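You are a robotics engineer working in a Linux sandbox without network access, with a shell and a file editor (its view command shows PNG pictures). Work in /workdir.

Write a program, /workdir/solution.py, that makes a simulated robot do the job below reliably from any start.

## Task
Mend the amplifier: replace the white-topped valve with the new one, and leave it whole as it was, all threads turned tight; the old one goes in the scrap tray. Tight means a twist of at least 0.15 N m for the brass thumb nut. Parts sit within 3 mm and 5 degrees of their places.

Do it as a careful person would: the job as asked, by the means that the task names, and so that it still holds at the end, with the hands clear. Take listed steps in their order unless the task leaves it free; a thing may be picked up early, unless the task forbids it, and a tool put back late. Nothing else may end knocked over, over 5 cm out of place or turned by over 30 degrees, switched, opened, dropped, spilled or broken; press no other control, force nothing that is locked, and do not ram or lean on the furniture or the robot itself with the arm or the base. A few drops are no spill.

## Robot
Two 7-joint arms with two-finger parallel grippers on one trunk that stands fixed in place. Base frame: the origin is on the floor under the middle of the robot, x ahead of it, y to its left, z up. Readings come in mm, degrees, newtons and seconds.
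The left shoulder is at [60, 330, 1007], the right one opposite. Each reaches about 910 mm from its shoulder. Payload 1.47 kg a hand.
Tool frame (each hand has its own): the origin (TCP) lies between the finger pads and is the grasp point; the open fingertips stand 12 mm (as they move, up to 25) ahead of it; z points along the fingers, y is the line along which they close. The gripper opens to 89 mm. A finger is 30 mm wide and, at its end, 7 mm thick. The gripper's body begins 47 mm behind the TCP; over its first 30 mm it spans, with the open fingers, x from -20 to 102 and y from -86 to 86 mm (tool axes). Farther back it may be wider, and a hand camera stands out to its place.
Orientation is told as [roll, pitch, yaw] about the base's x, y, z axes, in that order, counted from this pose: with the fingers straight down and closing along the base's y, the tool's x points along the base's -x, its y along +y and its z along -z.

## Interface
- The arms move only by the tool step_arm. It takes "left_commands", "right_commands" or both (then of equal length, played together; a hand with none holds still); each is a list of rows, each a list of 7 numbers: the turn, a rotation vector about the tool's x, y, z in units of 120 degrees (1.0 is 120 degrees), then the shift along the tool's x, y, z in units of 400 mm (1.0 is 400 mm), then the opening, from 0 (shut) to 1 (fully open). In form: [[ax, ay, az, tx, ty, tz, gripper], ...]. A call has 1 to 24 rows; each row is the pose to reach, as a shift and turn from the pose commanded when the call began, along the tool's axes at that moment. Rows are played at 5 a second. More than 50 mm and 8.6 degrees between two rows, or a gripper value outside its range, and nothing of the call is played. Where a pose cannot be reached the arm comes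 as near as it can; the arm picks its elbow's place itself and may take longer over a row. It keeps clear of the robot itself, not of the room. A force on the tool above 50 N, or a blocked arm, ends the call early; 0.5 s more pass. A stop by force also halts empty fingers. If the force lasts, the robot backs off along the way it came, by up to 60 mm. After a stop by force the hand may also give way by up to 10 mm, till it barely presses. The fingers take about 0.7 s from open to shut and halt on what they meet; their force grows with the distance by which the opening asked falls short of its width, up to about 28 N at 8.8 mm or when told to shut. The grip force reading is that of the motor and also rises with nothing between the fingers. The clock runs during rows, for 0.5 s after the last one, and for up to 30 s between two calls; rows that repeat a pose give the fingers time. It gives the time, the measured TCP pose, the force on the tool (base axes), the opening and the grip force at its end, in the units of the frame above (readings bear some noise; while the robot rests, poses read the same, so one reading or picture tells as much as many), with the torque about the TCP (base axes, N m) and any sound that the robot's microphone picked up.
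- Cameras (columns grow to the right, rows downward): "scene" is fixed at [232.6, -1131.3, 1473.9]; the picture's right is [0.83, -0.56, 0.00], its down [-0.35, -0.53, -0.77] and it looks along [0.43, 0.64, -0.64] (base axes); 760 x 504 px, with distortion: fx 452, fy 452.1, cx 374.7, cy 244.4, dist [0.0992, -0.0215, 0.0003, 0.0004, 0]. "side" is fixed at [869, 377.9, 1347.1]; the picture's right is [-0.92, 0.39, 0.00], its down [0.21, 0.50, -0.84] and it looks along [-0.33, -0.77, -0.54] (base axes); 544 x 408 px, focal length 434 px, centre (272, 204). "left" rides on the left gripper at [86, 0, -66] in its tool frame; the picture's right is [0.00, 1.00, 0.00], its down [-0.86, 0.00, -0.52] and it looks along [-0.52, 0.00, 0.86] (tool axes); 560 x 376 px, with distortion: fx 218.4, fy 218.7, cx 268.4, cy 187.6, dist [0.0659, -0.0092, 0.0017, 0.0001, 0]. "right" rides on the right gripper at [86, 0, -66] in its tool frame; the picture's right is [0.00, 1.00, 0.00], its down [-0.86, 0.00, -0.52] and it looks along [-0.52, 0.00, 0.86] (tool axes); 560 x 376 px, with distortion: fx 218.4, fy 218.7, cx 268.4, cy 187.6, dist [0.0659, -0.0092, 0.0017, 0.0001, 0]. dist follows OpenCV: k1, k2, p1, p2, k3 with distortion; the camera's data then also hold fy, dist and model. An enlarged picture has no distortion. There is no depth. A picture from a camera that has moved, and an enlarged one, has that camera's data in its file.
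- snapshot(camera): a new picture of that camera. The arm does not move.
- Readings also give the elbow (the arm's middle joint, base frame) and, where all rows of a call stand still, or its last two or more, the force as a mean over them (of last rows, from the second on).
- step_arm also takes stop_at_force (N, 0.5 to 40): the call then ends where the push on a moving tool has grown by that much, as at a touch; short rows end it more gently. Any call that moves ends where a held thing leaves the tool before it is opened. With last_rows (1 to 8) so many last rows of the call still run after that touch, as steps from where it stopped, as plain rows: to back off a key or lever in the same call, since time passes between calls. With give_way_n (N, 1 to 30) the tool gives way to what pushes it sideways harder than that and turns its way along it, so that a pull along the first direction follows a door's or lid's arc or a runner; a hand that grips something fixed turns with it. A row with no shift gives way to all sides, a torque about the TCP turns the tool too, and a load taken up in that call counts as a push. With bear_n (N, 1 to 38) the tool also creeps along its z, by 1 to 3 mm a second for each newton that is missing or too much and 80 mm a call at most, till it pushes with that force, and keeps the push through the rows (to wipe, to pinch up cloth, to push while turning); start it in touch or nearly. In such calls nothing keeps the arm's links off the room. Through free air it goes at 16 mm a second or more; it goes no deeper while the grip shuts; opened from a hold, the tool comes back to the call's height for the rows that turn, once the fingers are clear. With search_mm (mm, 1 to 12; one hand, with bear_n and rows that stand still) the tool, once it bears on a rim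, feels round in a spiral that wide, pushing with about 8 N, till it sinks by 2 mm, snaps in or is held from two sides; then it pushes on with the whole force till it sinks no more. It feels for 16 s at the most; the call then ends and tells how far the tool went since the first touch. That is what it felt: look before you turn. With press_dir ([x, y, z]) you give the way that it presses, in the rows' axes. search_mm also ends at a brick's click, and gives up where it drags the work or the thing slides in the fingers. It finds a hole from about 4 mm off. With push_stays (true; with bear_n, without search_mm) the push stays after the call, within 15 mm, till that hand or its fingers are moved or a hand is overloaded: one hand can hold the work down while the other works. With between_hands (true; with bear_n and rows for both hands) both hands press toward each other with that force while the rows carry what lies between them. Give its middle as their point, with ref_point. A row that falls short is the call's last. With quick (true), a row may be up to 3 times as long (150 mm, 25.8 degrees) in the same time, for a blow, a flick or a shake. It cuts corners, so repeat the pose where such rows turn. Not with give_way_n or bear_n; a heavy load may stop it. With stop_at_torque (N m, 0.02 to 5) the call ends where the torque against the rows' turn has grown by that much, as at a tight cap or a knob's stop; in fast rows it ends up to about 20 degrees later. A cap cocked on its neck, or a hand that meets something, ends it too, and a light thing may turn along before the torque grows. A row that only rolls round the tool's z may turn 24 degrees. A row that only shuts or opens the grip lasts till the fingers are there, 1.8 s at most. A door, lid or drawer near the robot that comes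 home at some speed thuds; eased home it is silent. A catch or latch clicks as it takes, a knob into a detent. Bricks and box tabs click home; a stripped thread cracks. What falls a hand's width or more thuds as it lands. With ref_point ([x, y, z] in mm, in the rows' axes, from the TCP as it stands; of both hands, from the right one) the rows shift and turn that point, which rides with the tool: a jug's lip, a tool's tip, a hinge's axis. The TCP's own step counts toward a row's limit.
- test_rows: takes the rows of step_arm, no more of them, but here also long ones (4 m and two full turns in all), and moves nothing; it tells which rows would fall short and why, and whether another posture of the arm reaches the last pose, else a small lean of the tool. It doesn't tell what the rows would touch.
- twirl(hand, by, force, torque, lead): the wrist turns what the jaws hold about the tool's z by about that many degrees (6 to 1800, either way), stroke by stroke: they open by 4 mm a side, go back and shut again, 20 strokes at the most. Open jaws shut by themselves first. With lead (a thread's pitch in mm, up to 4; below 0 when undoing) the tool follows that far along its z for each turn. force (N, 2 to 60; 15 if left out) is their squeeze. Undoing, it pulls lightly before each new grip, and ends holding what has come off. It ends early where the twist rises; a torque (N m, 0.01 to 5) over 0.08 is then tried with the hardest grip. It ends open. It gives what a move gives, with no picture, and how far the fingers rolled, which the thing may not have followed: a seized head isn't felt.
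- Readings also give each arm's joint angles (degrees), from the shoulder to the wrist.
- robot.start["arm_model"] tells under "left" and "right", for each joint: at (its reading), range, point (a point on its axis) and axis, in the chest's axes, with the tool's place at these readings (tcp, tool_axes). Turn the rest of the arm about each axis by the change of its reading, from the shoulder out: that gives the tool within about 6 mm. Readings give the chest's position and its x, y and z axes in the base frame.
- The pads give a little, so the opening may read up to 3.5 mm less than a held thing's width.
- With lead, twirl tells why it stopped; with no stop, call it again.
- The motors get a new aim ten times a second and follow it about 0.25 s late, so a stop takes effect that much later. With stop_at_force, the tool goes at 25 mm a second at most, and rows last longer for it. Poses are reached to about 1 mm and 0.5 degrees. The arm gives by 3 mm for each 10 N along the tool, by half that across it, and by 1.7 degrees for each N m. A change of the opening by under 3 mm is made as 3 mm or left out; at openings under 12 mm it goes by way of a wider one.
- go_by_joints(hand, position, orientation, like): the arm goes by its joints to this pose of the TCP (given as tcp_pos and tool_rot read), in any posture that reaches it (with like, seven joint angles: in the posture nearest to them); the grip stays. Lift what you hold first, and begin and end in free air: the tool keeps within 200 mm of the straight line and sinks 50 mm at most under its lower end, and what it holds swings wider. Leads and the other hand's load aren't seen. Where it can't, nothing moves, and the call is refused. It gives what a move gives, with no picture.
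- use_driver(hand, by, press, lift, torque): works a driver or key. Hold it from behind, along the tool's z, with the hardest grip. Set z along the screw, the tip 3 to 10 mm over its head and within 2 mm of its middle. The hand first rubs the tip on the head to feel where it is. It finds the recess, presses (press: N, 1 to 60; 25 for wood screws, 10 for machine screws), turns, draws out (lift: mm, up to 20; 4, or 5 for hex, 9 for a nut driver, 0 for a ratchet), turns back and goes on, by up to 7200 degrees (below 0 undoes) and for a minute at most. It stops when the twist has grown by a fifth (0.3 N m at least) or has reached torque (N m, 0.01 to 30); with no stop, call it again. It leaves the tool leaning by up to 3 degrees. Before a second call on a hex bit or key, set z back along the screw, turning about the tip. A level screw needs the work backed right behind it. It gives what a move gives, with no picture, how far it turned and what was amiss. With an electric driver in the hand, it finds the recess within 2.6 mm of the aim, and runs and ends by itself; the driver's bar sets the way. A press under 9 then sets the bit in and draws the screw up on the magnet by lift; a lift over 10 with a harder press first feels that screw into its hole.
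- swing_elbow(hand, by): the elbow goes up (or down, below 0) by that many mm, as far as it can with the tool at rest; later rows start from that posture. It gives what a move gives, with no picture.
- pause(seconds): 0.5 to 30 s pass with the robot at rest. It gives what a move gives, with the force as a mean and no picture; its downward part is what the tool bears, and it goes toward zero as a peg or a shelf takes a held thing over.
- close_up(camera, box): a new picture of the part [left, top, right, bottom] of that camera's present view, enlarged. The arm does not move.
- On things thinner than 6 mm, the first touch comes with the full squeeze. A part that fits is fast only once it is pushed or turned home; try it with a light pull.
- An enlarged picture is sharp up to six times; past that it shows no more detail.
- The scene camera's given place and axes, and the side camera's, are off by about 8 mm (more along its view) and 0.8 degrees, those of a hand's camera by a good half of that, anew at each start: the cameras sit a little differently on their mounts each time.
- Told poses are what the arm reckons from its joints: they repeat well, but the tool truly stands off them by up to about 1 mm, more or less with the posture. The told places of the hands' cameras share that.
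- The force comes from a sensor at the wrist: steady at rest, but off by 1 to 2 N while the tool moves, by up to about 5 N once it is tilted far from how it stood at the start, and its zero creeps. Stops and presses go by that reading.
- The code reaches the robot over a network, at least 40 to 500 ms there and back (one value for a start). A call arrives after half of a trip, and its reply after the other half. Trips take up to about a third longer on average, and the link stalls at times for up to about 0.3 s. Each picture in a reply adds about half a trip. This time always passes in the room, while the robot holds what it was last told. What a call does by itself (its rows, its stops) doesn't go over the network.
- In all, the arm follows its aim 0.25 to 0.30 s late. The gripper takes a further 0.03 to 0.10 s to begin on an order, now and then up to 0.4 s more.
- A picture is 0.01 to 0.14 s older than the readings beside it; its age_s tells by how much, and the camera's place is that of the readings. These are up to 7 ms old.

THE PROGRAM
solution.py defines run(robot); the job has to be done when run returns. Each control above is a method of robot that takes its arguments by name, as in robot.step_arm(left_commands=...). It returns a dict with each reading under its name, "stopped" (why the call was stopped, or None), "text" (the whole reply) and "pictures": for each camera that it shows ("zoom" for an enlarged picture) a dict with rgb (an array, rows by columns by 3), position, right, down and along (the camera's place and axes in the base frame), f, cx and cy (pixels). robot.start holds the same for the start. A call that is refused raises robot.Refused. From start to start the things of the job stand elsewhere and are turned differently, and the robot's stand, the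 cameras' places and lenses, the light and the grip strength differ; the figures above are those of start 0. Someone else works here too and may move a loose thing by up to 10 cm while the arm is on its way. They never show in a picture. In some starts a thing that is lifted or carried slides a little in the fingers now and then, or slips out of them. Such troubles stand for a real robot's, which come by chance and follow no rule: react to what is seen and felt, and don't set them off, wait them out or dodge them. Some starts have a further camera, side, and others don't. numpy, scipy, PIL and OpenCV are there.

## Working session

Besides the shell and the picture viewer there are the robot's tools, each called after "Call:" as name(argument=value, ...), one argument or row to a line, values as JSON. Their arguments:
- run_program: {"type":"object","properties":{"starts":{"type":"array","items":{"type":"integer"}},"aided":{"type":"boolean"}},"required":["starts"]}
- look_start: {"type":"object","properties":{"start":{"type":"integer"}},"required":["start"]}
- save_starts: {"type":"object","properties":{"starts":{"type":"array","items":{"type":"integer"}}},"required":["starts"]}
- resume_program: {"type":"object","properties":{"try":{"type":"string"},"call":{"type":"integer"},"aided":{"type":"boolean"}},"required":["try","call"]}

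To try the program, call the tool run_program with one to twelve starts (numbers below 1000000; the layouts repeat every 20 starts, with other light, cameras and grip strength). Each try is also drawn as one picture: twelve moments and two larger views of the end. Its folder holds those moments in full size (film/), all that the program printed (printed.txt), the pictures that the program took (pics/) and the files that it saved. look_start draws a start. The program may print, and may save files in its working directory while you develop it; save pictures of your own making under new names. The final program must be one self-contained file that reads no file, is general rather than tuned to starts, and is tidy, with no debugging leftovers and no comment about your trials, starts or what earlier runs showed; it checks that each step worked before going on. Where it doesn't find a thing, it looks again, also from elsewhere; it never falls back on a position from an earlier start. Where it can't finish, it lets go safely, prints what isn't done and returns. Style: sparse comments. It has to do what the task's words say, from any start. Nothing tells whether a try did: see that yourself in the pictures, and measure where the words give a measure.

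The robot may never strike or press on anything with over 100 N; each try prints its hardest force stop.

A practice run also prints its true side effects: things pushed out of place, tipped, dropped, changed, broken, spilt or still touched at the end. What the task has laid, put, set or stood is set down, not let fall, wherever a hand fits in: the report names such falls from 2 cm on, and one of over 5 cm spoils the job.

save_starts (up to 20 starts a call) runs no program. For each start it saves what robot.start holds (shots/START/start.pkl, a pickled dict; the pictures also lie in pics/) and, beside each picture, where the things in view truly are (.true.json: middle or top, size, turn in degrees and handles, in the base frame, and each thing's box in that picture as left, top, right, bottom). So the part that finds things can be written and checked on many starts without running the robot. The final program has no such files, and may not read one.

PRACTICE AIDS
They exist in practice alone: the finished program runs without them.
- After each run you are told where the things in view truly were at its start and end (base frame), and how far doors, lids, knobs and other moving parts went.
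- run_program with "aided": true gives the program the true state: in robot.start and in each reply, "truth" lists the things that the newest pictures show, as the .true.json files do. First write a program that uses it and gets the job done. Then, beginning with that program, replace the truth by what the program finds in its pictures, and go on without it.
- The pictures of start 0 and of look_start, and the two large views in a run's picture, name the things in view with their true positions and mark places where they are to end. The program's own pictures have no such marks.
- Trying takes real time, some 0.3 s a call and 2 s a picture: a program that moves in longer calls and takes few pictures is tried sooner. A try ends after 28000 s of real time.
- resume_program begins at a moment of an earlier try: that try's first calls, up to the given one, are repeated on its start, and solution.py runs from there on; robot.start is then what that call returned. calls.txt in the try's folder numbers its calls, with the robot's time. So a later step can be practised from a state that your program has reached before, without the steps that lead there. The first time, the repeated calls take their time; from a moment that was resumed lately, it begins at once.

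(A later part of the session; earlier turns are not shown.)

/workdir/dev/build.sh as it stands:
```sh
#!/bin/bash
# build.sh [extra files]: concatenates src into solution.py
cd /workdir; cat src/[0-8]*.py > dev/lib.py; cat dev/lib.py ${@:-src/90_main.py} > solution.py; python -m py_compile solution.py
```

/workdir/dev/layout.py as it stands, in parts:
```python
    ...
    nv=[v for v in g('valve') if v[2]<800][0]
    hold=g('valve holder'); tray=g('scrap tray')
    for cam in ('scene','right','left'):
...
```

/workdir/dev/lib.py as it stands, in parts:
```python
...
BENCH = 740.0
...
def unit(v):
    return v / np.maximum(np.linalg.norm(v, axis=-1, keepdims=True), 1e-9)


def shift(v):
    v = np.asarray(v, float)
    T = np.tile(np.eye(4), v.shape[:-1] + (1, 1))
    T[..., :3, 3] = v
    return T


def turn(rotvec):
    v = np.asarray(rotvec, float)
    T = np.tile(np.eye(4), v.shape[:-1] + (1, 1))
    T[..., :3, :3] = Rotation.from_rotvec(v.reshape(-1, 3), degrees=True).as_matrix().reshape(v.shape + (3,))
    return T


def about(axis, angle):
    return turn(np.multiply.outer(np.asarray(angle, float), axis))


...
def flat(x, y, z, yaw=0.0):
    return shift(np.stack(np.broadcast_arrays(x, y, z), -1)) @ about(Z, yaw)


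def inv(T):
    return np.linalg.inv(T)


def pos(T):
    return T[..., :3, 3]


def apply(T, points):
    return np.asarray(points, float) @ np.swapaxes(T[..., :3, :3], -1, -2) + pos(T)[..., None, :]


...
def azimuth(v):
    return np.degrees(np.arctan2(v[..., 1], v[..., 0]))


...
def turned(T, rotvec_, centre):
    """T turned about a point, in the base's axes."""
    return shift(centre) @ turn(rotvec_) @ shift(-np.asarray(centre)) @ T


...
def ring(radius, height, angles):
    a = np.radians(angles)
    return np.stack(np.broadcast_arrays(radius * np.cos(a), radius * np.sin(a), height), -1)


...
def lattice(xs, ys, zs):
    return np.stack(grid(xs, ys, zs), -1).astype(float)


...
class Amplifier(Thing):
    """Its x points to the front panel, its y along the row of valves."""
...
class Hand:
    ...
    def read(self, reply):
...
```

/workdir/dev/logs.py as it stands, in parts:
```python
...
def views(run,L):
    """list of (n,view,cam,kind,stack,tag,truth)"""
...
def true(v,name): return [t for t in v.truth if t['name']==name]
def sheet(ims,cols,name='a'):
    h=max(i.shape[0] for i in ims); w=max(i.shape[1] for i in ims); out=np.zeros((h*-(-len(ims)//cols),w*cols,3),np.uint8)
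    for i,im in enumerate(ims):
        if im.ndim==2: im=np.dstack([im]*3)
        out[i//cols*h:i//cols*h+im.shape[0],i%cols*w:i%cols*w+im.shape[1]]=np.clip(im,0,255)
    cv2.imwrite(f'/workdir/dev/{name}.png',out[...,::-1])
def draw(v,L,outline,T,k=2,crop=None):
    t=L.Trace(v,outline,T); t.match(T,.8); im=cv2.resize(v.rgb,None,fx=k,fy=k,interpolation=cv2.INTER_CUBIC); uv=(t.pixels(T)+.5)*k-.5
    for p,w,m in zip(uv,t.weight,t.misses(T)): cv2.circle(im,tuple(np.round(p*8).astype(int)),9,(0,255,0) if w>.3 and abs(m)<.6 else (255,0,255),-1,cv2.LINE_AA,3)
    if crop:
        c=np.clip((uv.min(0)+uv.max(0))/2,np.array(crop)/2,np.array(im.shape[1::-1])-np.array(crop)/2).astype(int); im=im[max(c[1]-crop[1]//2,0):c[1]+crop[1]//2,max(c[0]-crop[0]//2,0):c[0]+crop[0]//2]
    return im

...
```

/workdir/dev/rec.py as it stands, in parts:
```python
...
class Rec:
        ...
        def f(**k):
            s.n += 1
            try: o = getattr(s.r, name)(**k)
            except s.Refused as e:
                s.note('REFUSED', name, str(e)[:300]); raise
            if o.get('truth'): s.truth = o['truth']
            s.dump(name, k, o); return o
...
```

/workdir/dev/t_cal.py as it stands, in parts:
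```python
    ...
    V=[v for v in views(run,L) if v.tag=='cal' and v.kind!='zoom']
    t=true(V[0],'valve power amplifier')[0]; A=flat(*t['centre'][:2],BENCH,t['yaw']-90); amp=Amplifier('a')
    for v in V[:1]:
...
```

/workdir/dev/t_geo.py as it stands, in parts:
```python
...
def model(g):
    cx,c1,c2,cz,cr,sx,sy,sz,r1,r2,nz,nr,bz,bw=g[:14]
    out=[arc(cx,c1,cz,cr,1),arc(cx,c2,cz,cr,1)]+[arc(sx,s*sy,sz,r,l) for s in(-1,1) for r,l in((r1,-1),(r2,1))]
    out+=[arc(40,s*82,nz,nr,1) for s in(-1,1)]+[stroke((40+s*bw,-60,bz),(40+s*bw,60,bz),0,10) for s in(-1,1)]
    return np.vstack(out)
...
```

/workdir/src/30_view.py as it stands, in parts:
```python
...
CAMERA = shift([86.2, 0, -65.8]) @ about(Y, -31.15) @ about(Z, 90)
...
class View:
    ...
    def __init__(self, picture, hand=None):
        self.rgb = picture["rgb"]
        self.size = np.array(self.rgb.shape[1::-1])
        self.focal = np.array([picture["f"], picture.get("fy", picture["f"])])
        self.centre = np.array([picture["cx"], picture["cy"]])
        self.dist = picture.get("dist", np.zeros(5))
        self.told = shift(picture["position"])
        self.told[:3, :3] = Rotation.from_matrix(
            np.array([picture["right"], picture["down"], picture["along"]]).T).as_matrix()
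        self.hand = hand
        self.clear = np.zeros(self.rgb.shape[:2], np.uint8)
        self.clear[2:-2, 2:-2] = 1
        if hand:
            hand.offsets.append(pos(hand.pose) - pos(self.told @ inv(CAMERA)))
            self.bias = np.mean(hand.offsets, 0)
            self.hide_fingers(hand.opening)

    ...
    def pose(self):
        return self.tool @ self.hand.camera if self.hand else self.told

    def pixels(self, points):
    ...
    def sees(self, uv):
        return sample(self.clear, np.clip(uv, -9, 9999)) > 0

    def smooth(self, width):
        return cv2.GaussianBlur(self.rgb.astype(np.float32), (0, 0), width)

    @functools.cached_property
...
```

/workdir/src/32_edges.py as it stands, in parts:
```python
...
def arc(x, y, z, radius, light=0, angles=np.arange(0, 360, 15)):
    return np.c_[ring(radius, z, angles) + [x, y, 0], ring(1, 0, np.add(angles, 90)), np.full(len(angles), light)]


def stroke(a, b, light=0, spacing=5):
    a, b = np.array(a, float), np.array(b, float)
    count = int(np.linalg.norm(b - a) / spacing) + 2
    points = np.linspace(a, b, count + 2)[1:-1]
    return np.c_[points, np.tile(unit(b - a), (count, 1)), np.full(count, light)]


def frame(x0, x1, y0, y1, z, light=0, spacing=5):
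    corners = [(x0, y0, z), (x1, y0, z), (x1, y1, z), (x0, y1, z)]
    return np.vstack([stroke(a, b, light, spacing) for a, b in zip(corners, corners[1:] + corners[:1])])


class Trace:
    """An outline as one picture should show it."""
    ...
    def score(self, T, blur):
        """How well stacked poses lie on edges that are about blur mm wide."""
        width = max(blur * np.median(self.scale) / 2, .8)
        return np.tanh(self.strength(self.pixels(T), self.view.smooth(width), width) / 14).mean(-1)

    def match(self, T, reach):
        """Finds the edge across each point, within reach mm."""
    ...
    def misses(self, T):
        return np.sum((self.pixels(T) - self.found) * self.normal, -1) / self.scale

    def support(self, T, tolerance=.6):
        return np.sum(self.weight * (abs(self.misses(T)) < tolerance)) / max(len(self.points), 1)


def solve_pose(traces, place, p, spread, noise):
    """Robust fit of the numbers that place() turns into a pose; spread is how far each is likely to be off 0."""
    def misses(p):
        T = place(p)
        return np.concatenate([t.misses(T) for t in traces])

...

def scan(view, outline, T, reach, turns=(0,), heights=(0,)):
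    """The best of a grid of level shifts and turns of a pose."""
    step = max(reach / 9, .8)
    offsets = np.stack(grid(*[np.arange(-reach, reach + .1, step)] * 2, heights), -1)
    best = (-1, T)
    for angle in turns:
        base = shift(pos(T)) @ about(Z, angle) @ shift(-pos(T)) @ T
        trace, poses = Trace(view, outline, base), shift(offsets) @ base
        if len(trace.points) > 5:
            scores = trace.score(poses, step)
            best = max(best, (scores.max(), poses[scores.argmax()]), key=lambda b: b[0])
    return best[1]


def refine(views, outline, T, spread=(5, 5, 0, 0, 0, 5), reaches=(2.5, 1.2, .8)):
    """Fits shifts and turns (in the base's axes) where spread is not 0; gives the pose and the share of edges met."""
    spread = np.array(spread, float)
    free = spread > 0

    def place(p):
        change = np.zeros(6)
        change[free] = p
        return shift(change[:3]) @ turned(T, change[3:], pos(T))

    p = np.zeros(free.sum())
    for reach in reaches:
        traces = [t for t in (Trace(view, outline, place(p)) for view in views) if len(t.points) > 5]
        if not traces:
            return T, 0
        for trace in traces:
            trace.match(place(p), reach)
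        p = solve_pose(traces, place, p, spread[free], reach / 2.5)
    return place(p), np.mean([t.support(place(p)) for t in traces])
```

View /workdir/dev/a.png

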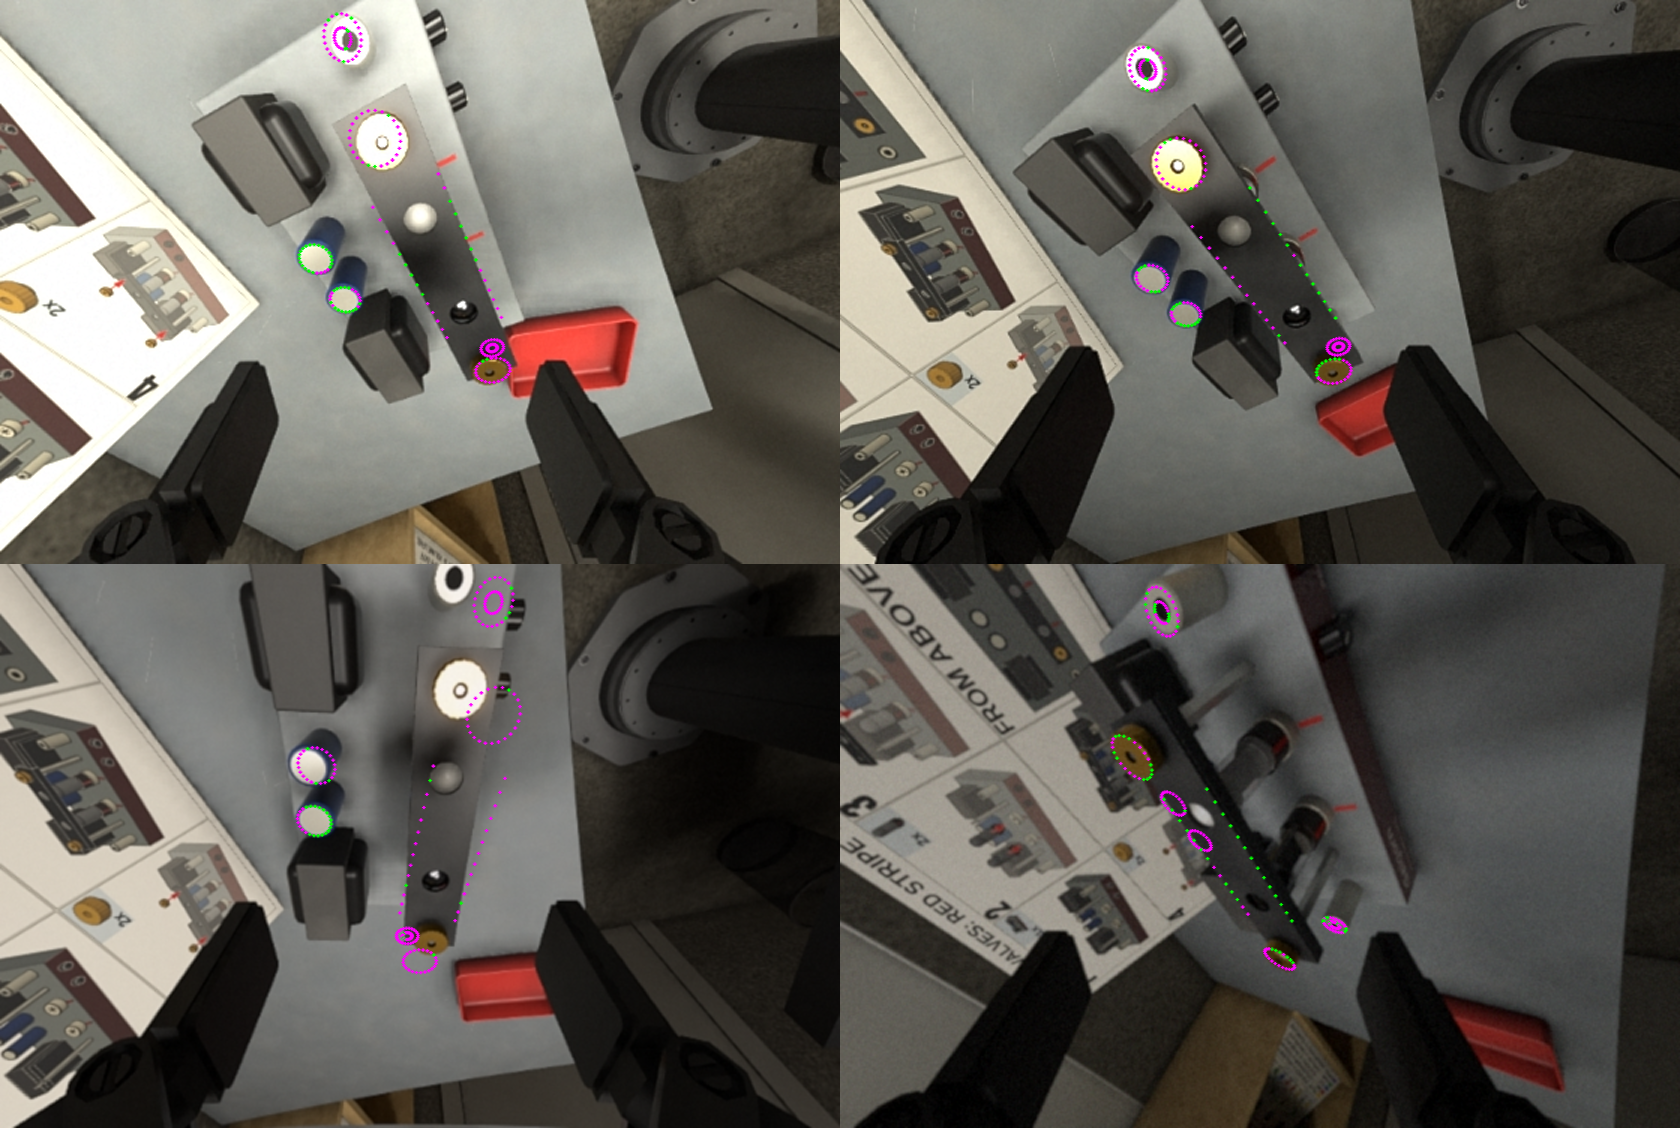

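```bash
cd /workdir && python - <<'E'
s=open('src/32_edges.py').read()
a=s.index("def scan(")
s=s[:a]+'''def scan(view, outline, T, reach, turns=(0,), heights=(0,)):
    """The best few of a grid of level shifts and turns of a pose."""
    step = max(reach / 9, .8)
    offsets, found = lattice(*[np.arange(-reach, reach + .1, step)] * 2, heights), []
    for angle in turns:
        base = turned(T, angle * Z, pos(T))
        trace, poses = Trace(view, outline, base), shift(offsets) @ base
        if len(trace.points) > 5:
            scores = trace.score(poses, step)
            found.append((scores.max(), poses[scores.argmax()]))
    return [pose for _, pose in sorted(found, key=lambda f: -f[0])[:3]]


def refine(view, outline, T, spread, axes=np.eye(4), reaches=(2.5, 1.2, .8)):
    """Fits shifts and turns along the axes where spread is not 0; gives the pose and the share of edges met."""
    spread = np.array(spread, float)
    free = spread > 0

    def place(p):
        change = np.zeros(6)
        change[free] = p
        move, spin = change.reshape(2, 3) @ axes[:3, :3].T
        return shift(move) @ turned(T, spin, pos(T))

    p = np.zeros(free.sum())
    for reach in reaches:
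        trace = Trace(view, outline, place(p))
        if len(trace.points) < 6:
            return T, 0
        trace.match(place(p), reach)
        p = solve_pose([trace], place, p, spread[free], reach / 2.5)
    return place(p), trace.support(place(p))


def locate(view, outline, T, reach, turns, spread, heights=(0,)):
    fits = [refine(view, outline, guess, spread, reaches=(max(reach / 5, 2), 2, 1.2, .8))
            for guess in scan(view, outline, T, reach, turns, heights)]
    return max(fits, key=lambda fit: fit[1], default=(T, 0))


'''
s=s.replace('''def frame(''','''def flanks(eye, radius, z0, z1, light=0, spacing=2):
    """The two edges of an upright cylinder, seen from eye."""
    half = np.degrees(np.arccos(min(radius / max(np.hypot(*eye[:2]), 1e-6), 1)))
    low, high = (ring(radius, z, azimuth(eye) + np.array([half, -half])) for z in (z0, z1))
    return np.vstack([stroke(low[0], high[0], light, spacing), stroke(high[1], low[1], light, spacing)])


def rim(eye, z, radius, side=0, light=0):
    """The near (side 0) or far (side 180) half of a cylinder's rim."""
    return arc(0, 0, z, radius, light, azimuth(eye) + side + np.arange(-72, 73, 8.))


def dome(eye, z, radius):
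    ray = eye - z * Z
    across = unit(np.cross(ray, X + .01 * Y))
    axes = np.array([across, np.cross(unit(ray), across), unit(ray)])
    sine = radius / np.linalg.norm(ray)
    rows = arc(0, 0, radius * sine, radius * np.sqrt(1 - sine ** 2), 0, np.arange(0, 360, 8.))
    rows = np.c_[rows[:, :3] @ axes + z * Z, rows[:, 3:6] @ axes, rows[:, 6]]
    return rows[rows[:, 2] > z - 3]


def frame(''')
open('src/32_edges.py','w').write(s)
s=open('src/30_view.py').read()
s=s.replace('''        return cv2.GaussianBlur(self.rgb.astype(np.float32), (0, 0), width)
''','''        width = round(width, 1)
        if width not in self.blurred:
            self.blurred = {width: cv2.GaussianBlur(self.rgb.astype(np.float32), (0, 0), width)}
        return self.blurred[width]
''').replace("        self.hand = hand\n","        self.hand, self.blurred = hand, {}\n")
open('src/30_view.py','w').write(s)
E
dev/build.sh dev/rec.py
cat > dev/t_geo3.py <<'E'
import sys,time; sys.path.insert(0,'dev')
from logs import *; import lib as L; from lib import *
from scipy.optimize import least_squares
np.set_printoptions(precision=2,suppress=True,linewidth=170)
amp=Amplifier('a')
def calib(V):
    t=true(V[0],'valve power amplifier')[0]; A=flat(*t['centre'][:2],BENCH,t['yaw']-90); tr=[]; hand=V[0].hand
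    for v in V:
        T,q=locate(v,amp.outline,A,12,(-1,0,1),(5,5,8,0,0,2),(-6,0,6)); tr.append(Trace(v,amp.outline,T)); tr[-1].match(T,1)
    def place(p):
        hand.camera=CAMERA@shift(p[:3])@turn(p[3:6]); return A@flat(p[6],p[7],0,p[8])
    p=np.zeros(9)
    for nz in(8,4,2,1,.4): p=solve_pose(tr,place,p,np.array([3,3,6,.4,.4,.4,20,20,5]),nz)
    return place(p)
def fitgeo(model,G,items,spread,reaches=(3,2,1.5,1,1)):
    G=np.array(G,float)
    for reach in reaches:
        o=lambda e:model(G,e); tr=[]
        for it in items:
            if spread: it[1],q=refine(it[0],o,it[1],spread,reaches=(reach,))
            v,T=it; eye=apply(inv(T),[pos(v.pose)])[0]; t=Trace(v,o,T); t.keep=v.sees(v.pixels(apply(T,o(eye)[:,:3]))); t.match(T,reach); tr.append((t,T,eye))
        def res(g):
            r=[]
            for t,T,eye in tr:
                M=model(g,eye)
                if len(M)!=len(t.keep): M=model(G,eye)
                t.points=M[t.keep,:3]; r.append(t.weight*t.misses(T))
            return np.concatenate(r+[(g-G)*.2])
        G=least_squares(res,G,loss='cauchy',f_scale=.3*reach,max_nfev=8).x
    print(G,np.array([t.support(T) for t,T,e in tr])); return G
if __name__=='__main__':
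  A=[];H=[];N=[];NU=[]
  for s in (0,1,2,5,9,10,15):
    V=views(f'011_start{s}',L); C=[v for v in V if v.tag=='cal']; T=calib(C); A+=[[v,T] for v in C]
    for v in V:
        if v.kind!='zoom': continue
        if v.tag=='holder' and true(v,'valve holder'):
            t=true(v,'valve holder')[0]; H.append([v,flat(*t['centre'][:2],BENCH,t['yaw'])])
        if v.tag=='valve' and s not in(2,10):
            t=[t for t in true(v,'valve') if t['centre'][2]<800][0]; N.append([v,t])
        if v.tag=='nut' and s!=5: NU.append([v,T@shift([40,82,150])])
  def fr(x0,x1,y0,y1,z): 
    c=[(x0,y0,z),(x1,y0,z),(x1,y1,z),(x0,y1,z)]
    return np.vstack([np.c_[np.linspace(a,b,8)[1:-1],np.tile(unit(np.subtract(b,a)),(6,1)),np.zeros(6)] for a,b in zip(c,c[1:]+c[:1])])
  m=lambda g,e:np.vstack([fr(*g[:5]),fr(*g[5:10])])
  G=fitgeo(m,[-69,-30,-138,-52,116,-63,-26,57,130,110],A,None,(4,3,2,1.5,1)); ims=[draw(A[5][0],L,lambda e:m(G,e),A[5][1],1)]
  m=lambda g,e:np.vstack([arc(0,0,24,g[0],-1),rim(e,24,g[1],0),rim(e,24,g[1],180),fr(-g[2],g[2],-g[2],g[2],g[3])])
  G=fitgeo(m,[12,25,35,8],H,(3,3,0,0,0,2)); ims+=[draw(v,L,lambda e:m(G,e),T,1) for v,T in H[1:5:2]]
  m=lambda g,e:np.vstack([arc(0,0,13,g[0],-1),rim(e,13,g[1],0),rim(e,13,g[1],180),rim(e,g[2],g[1],0)])
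  G=fitgeo(m,[3,11.6,5],NU,(3,3,0,0,0,0),(1.5,1,1,.6)); ims+=[draw(v,L,lambda e:m(G,e),T,1) for v,T in NU[:4]]
  def fl(e,r,a,b):
    h=np.degrees(np.arccos(r/np.hypot(*e[:2]))); return np.vstack([np.c_[ring(r,np.linspace(a,b,10),azimuth(e)+s*h),np.tile(Z,(10,1)),np.zeros(10)] for s in(-1,1)])
  m=lambda g,e:np.vstack([fl(e,g[0],-34,-16),fl(e,g[1],0,32),rim(e,g[2],g[0],0),rim(e,g[3],g[0],0),dome(e,34.6,g[4])]+[rim(e,g[2],g[0],180)]*int(e[2]<-36))
  G=[16,14.4,-36,-15,14.4]
  for it in N:
    v,t=it; best=max((locate(v,lambda e:m(G,e),flat(*t['centre'],t['yaw']+k)@about(Y,91.3),4,(0,),(3,3,0,0,0,2))+(k,) for k in(0,90,180,270)),key=lambda f:f[1]); it[1]=best[0]; print(best[1:],pos(best[0])-t['centre'])
  G=fitgeo(m,G,N,(3,3,0,0,0,2),(2,1.5,1,1,1)); ims+=[draw(v,L,lambda e:m(G,e),T,1) for v,T in N[:5]]
  sheet(ims,3)
E
python dev/t_geo3.py
```

```text
[ -70.45  -28.54 -133.89  -50.28  115.11  -65.07  -28.38   60.1   131.68  105.48] [0.6  0.56 0.55 0.94 0.79 0.69 0.61 0.6  0.96 0.66 0.67 0.85 0.69 0.56 0.65 0.62 0.78 0.73 0.67 0.79 0.85 0.54 0.71 0.75 0.92 0.54 0.67 0.73]
[11.39 24.07 34.97  7.37] [0.94 0.93 0.92 0.87 0.91 0.92 0.83 0.93 0.88 0.87 0.89 0.87 0.92 0.93]
[ 3.34 11.5   3.38] [0.76 0.9  0.84 0.86 0.77 0.91]
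(np.float64(0.7612676702863802), 90) [0.03 0.22 0.  ]
(np.float64(0.9320145834167048), 90) [ 0.17 -0.31  0.  ]
(np.float64(0.3944605528339138), 270) [2.46 2.47 0.  ]
(np.float64(0.4937905975832389), 270) [-1.7  -2.53  0.  ]
(np.float64(0.7309474282473036), 270) [-0.13  0.17  0.  ]
(np.float64(0.7287618026846931), 270) [-0.01 -0.08  0.  ]
(np.float64(0.5372587751995013), 90) [ 0.13 -0.98  0.  ]
(np.float64(0.477719200335867), 90) [-2.73  0.89  0.  ]
(np.float64(0.6332961037391569), 270) [0.73 0.24 0.  ]
(np.float64(0.7955755142938523), 270) [ 0.25 -0.19  0.  ]
[ 15.94  14.46 -35.74 -15.82  14.53] [0.79 0.94 0.35 0.53 0.83 0.77 0.66 0.48 0.67 0.71]
```

View /workdir/dev/a.png

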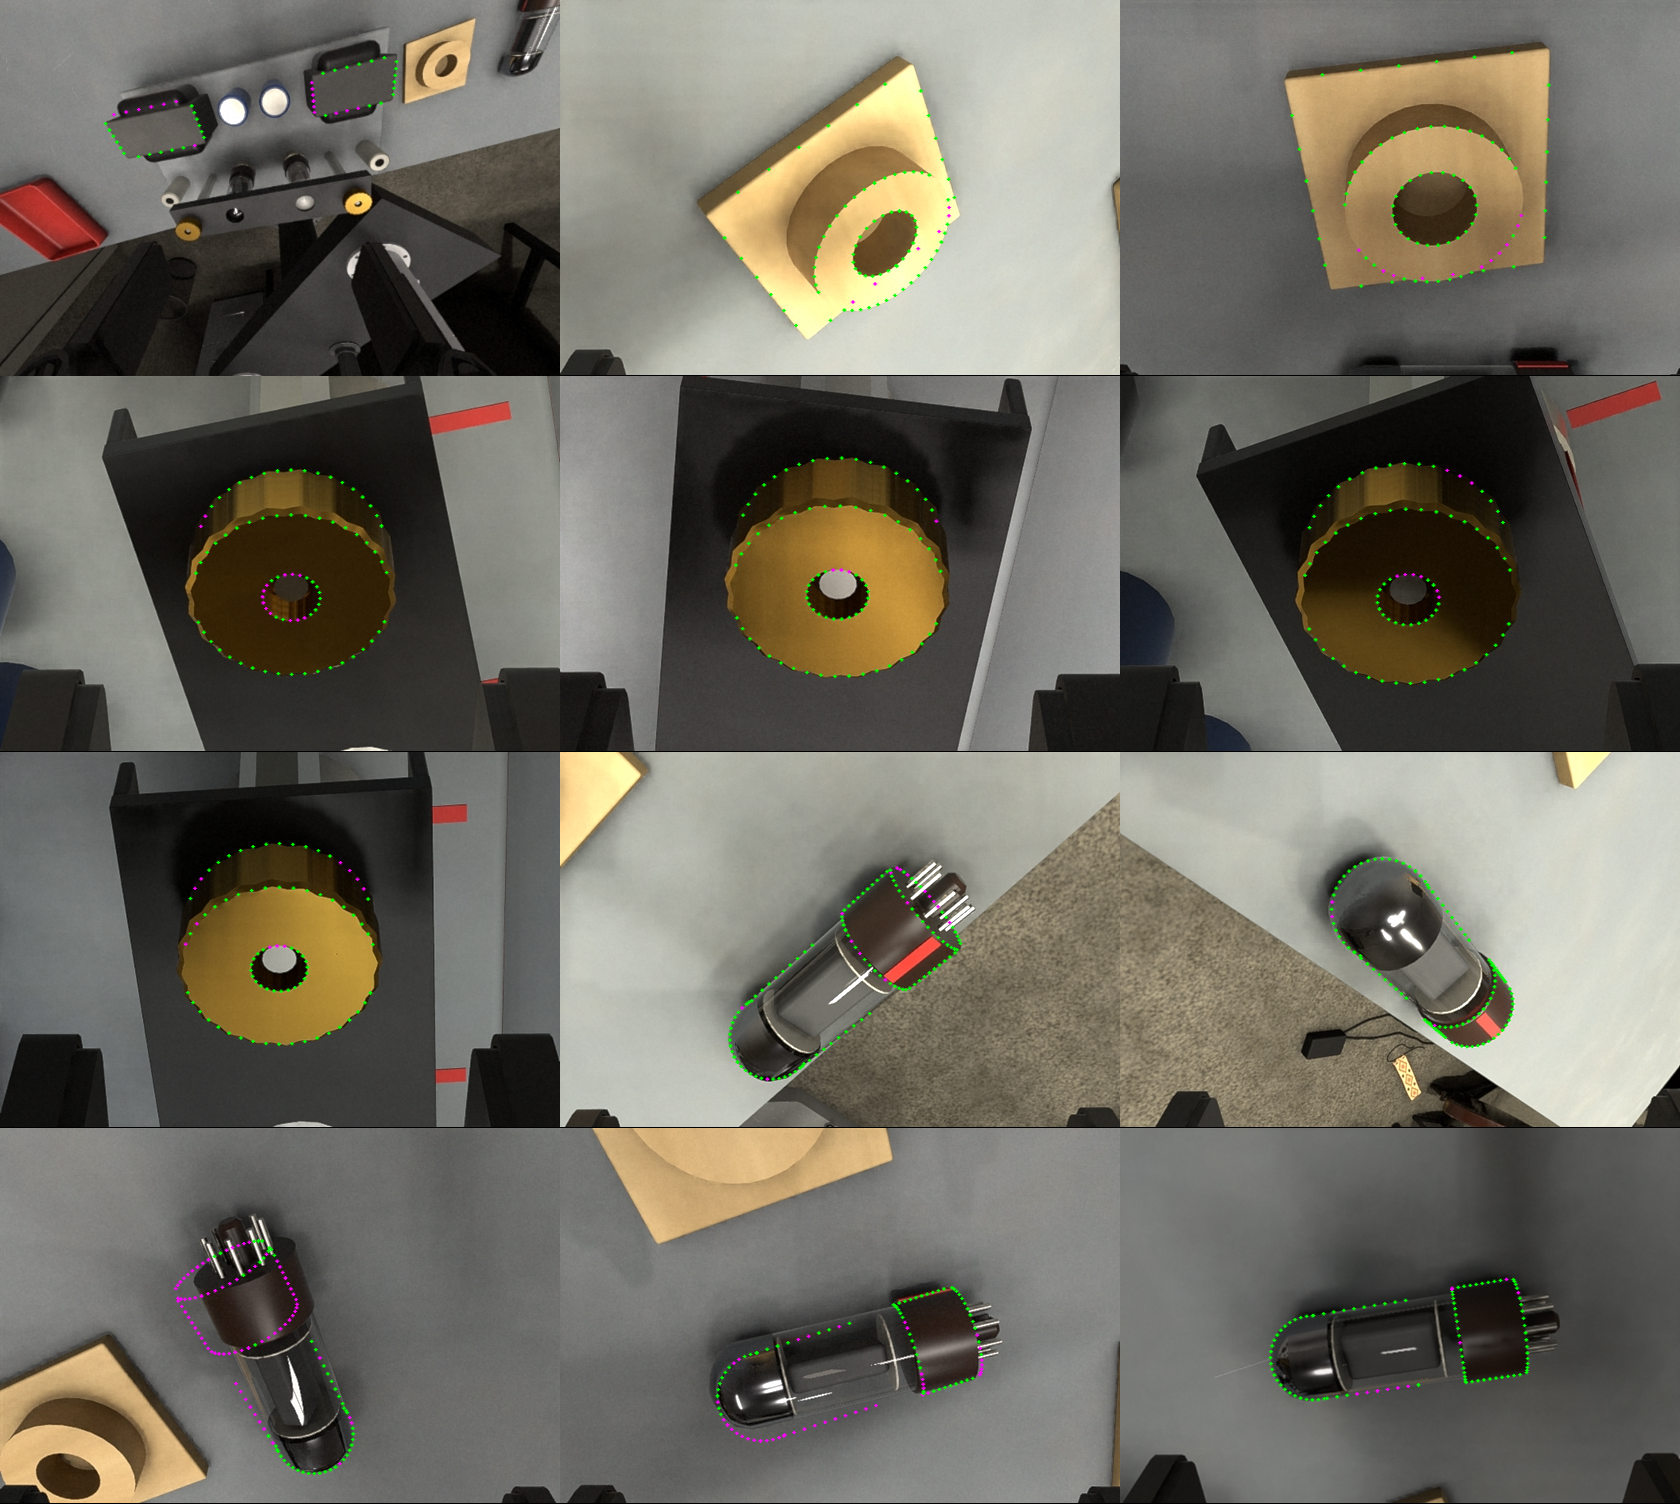

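```bash
cd /workdir; ls; ls src dev runs | head -100; cat dev/build.sh
```

```text
__pycache__
dev
pics
runs
shots
solution.py
src
start0
dev:
a.png
b.png
base.py
build.sh
cal.pkl
cal0.pkl
kin0.py
layout.py
layouts.pkl
lib.py
logs.py
m_left_0.png
m_left_1.png
m_right_0.png
m_right_1.png
m_scene_0.png
m_scene_1.png
mont.py
rec.py
sheet.py
summ.py
t_cal.py
t_col.py
t_geo.py
t_geo0.py
t_geo2.py
t_geo3.py
t_ik.py
t_seek.py
x_collect.py

runs:
002_start10
003_start4
004_start4
005_start4
006_start13
006_start3
007_start3
008_start3
009_start3
010_start0
010_start1
010_start11
010_start14
010_start6
011_start0
011_start1
011_start10
011_start14
011_start15
011_start2
011_start5
011_start9

src:
10_geometry.py
20_arm.py
30_view.py
32_edges.py
40_things.py
50_hand.py
#!/bin/bash
# build.sh [extra files]: concatenates src into solution.py
cd /workdir; cat src/[0-8]*.py > dev/lib.py; cat dev/lib.py ${@:-src/90_main.py} > solution.py; python -m py_compile solution.py
```

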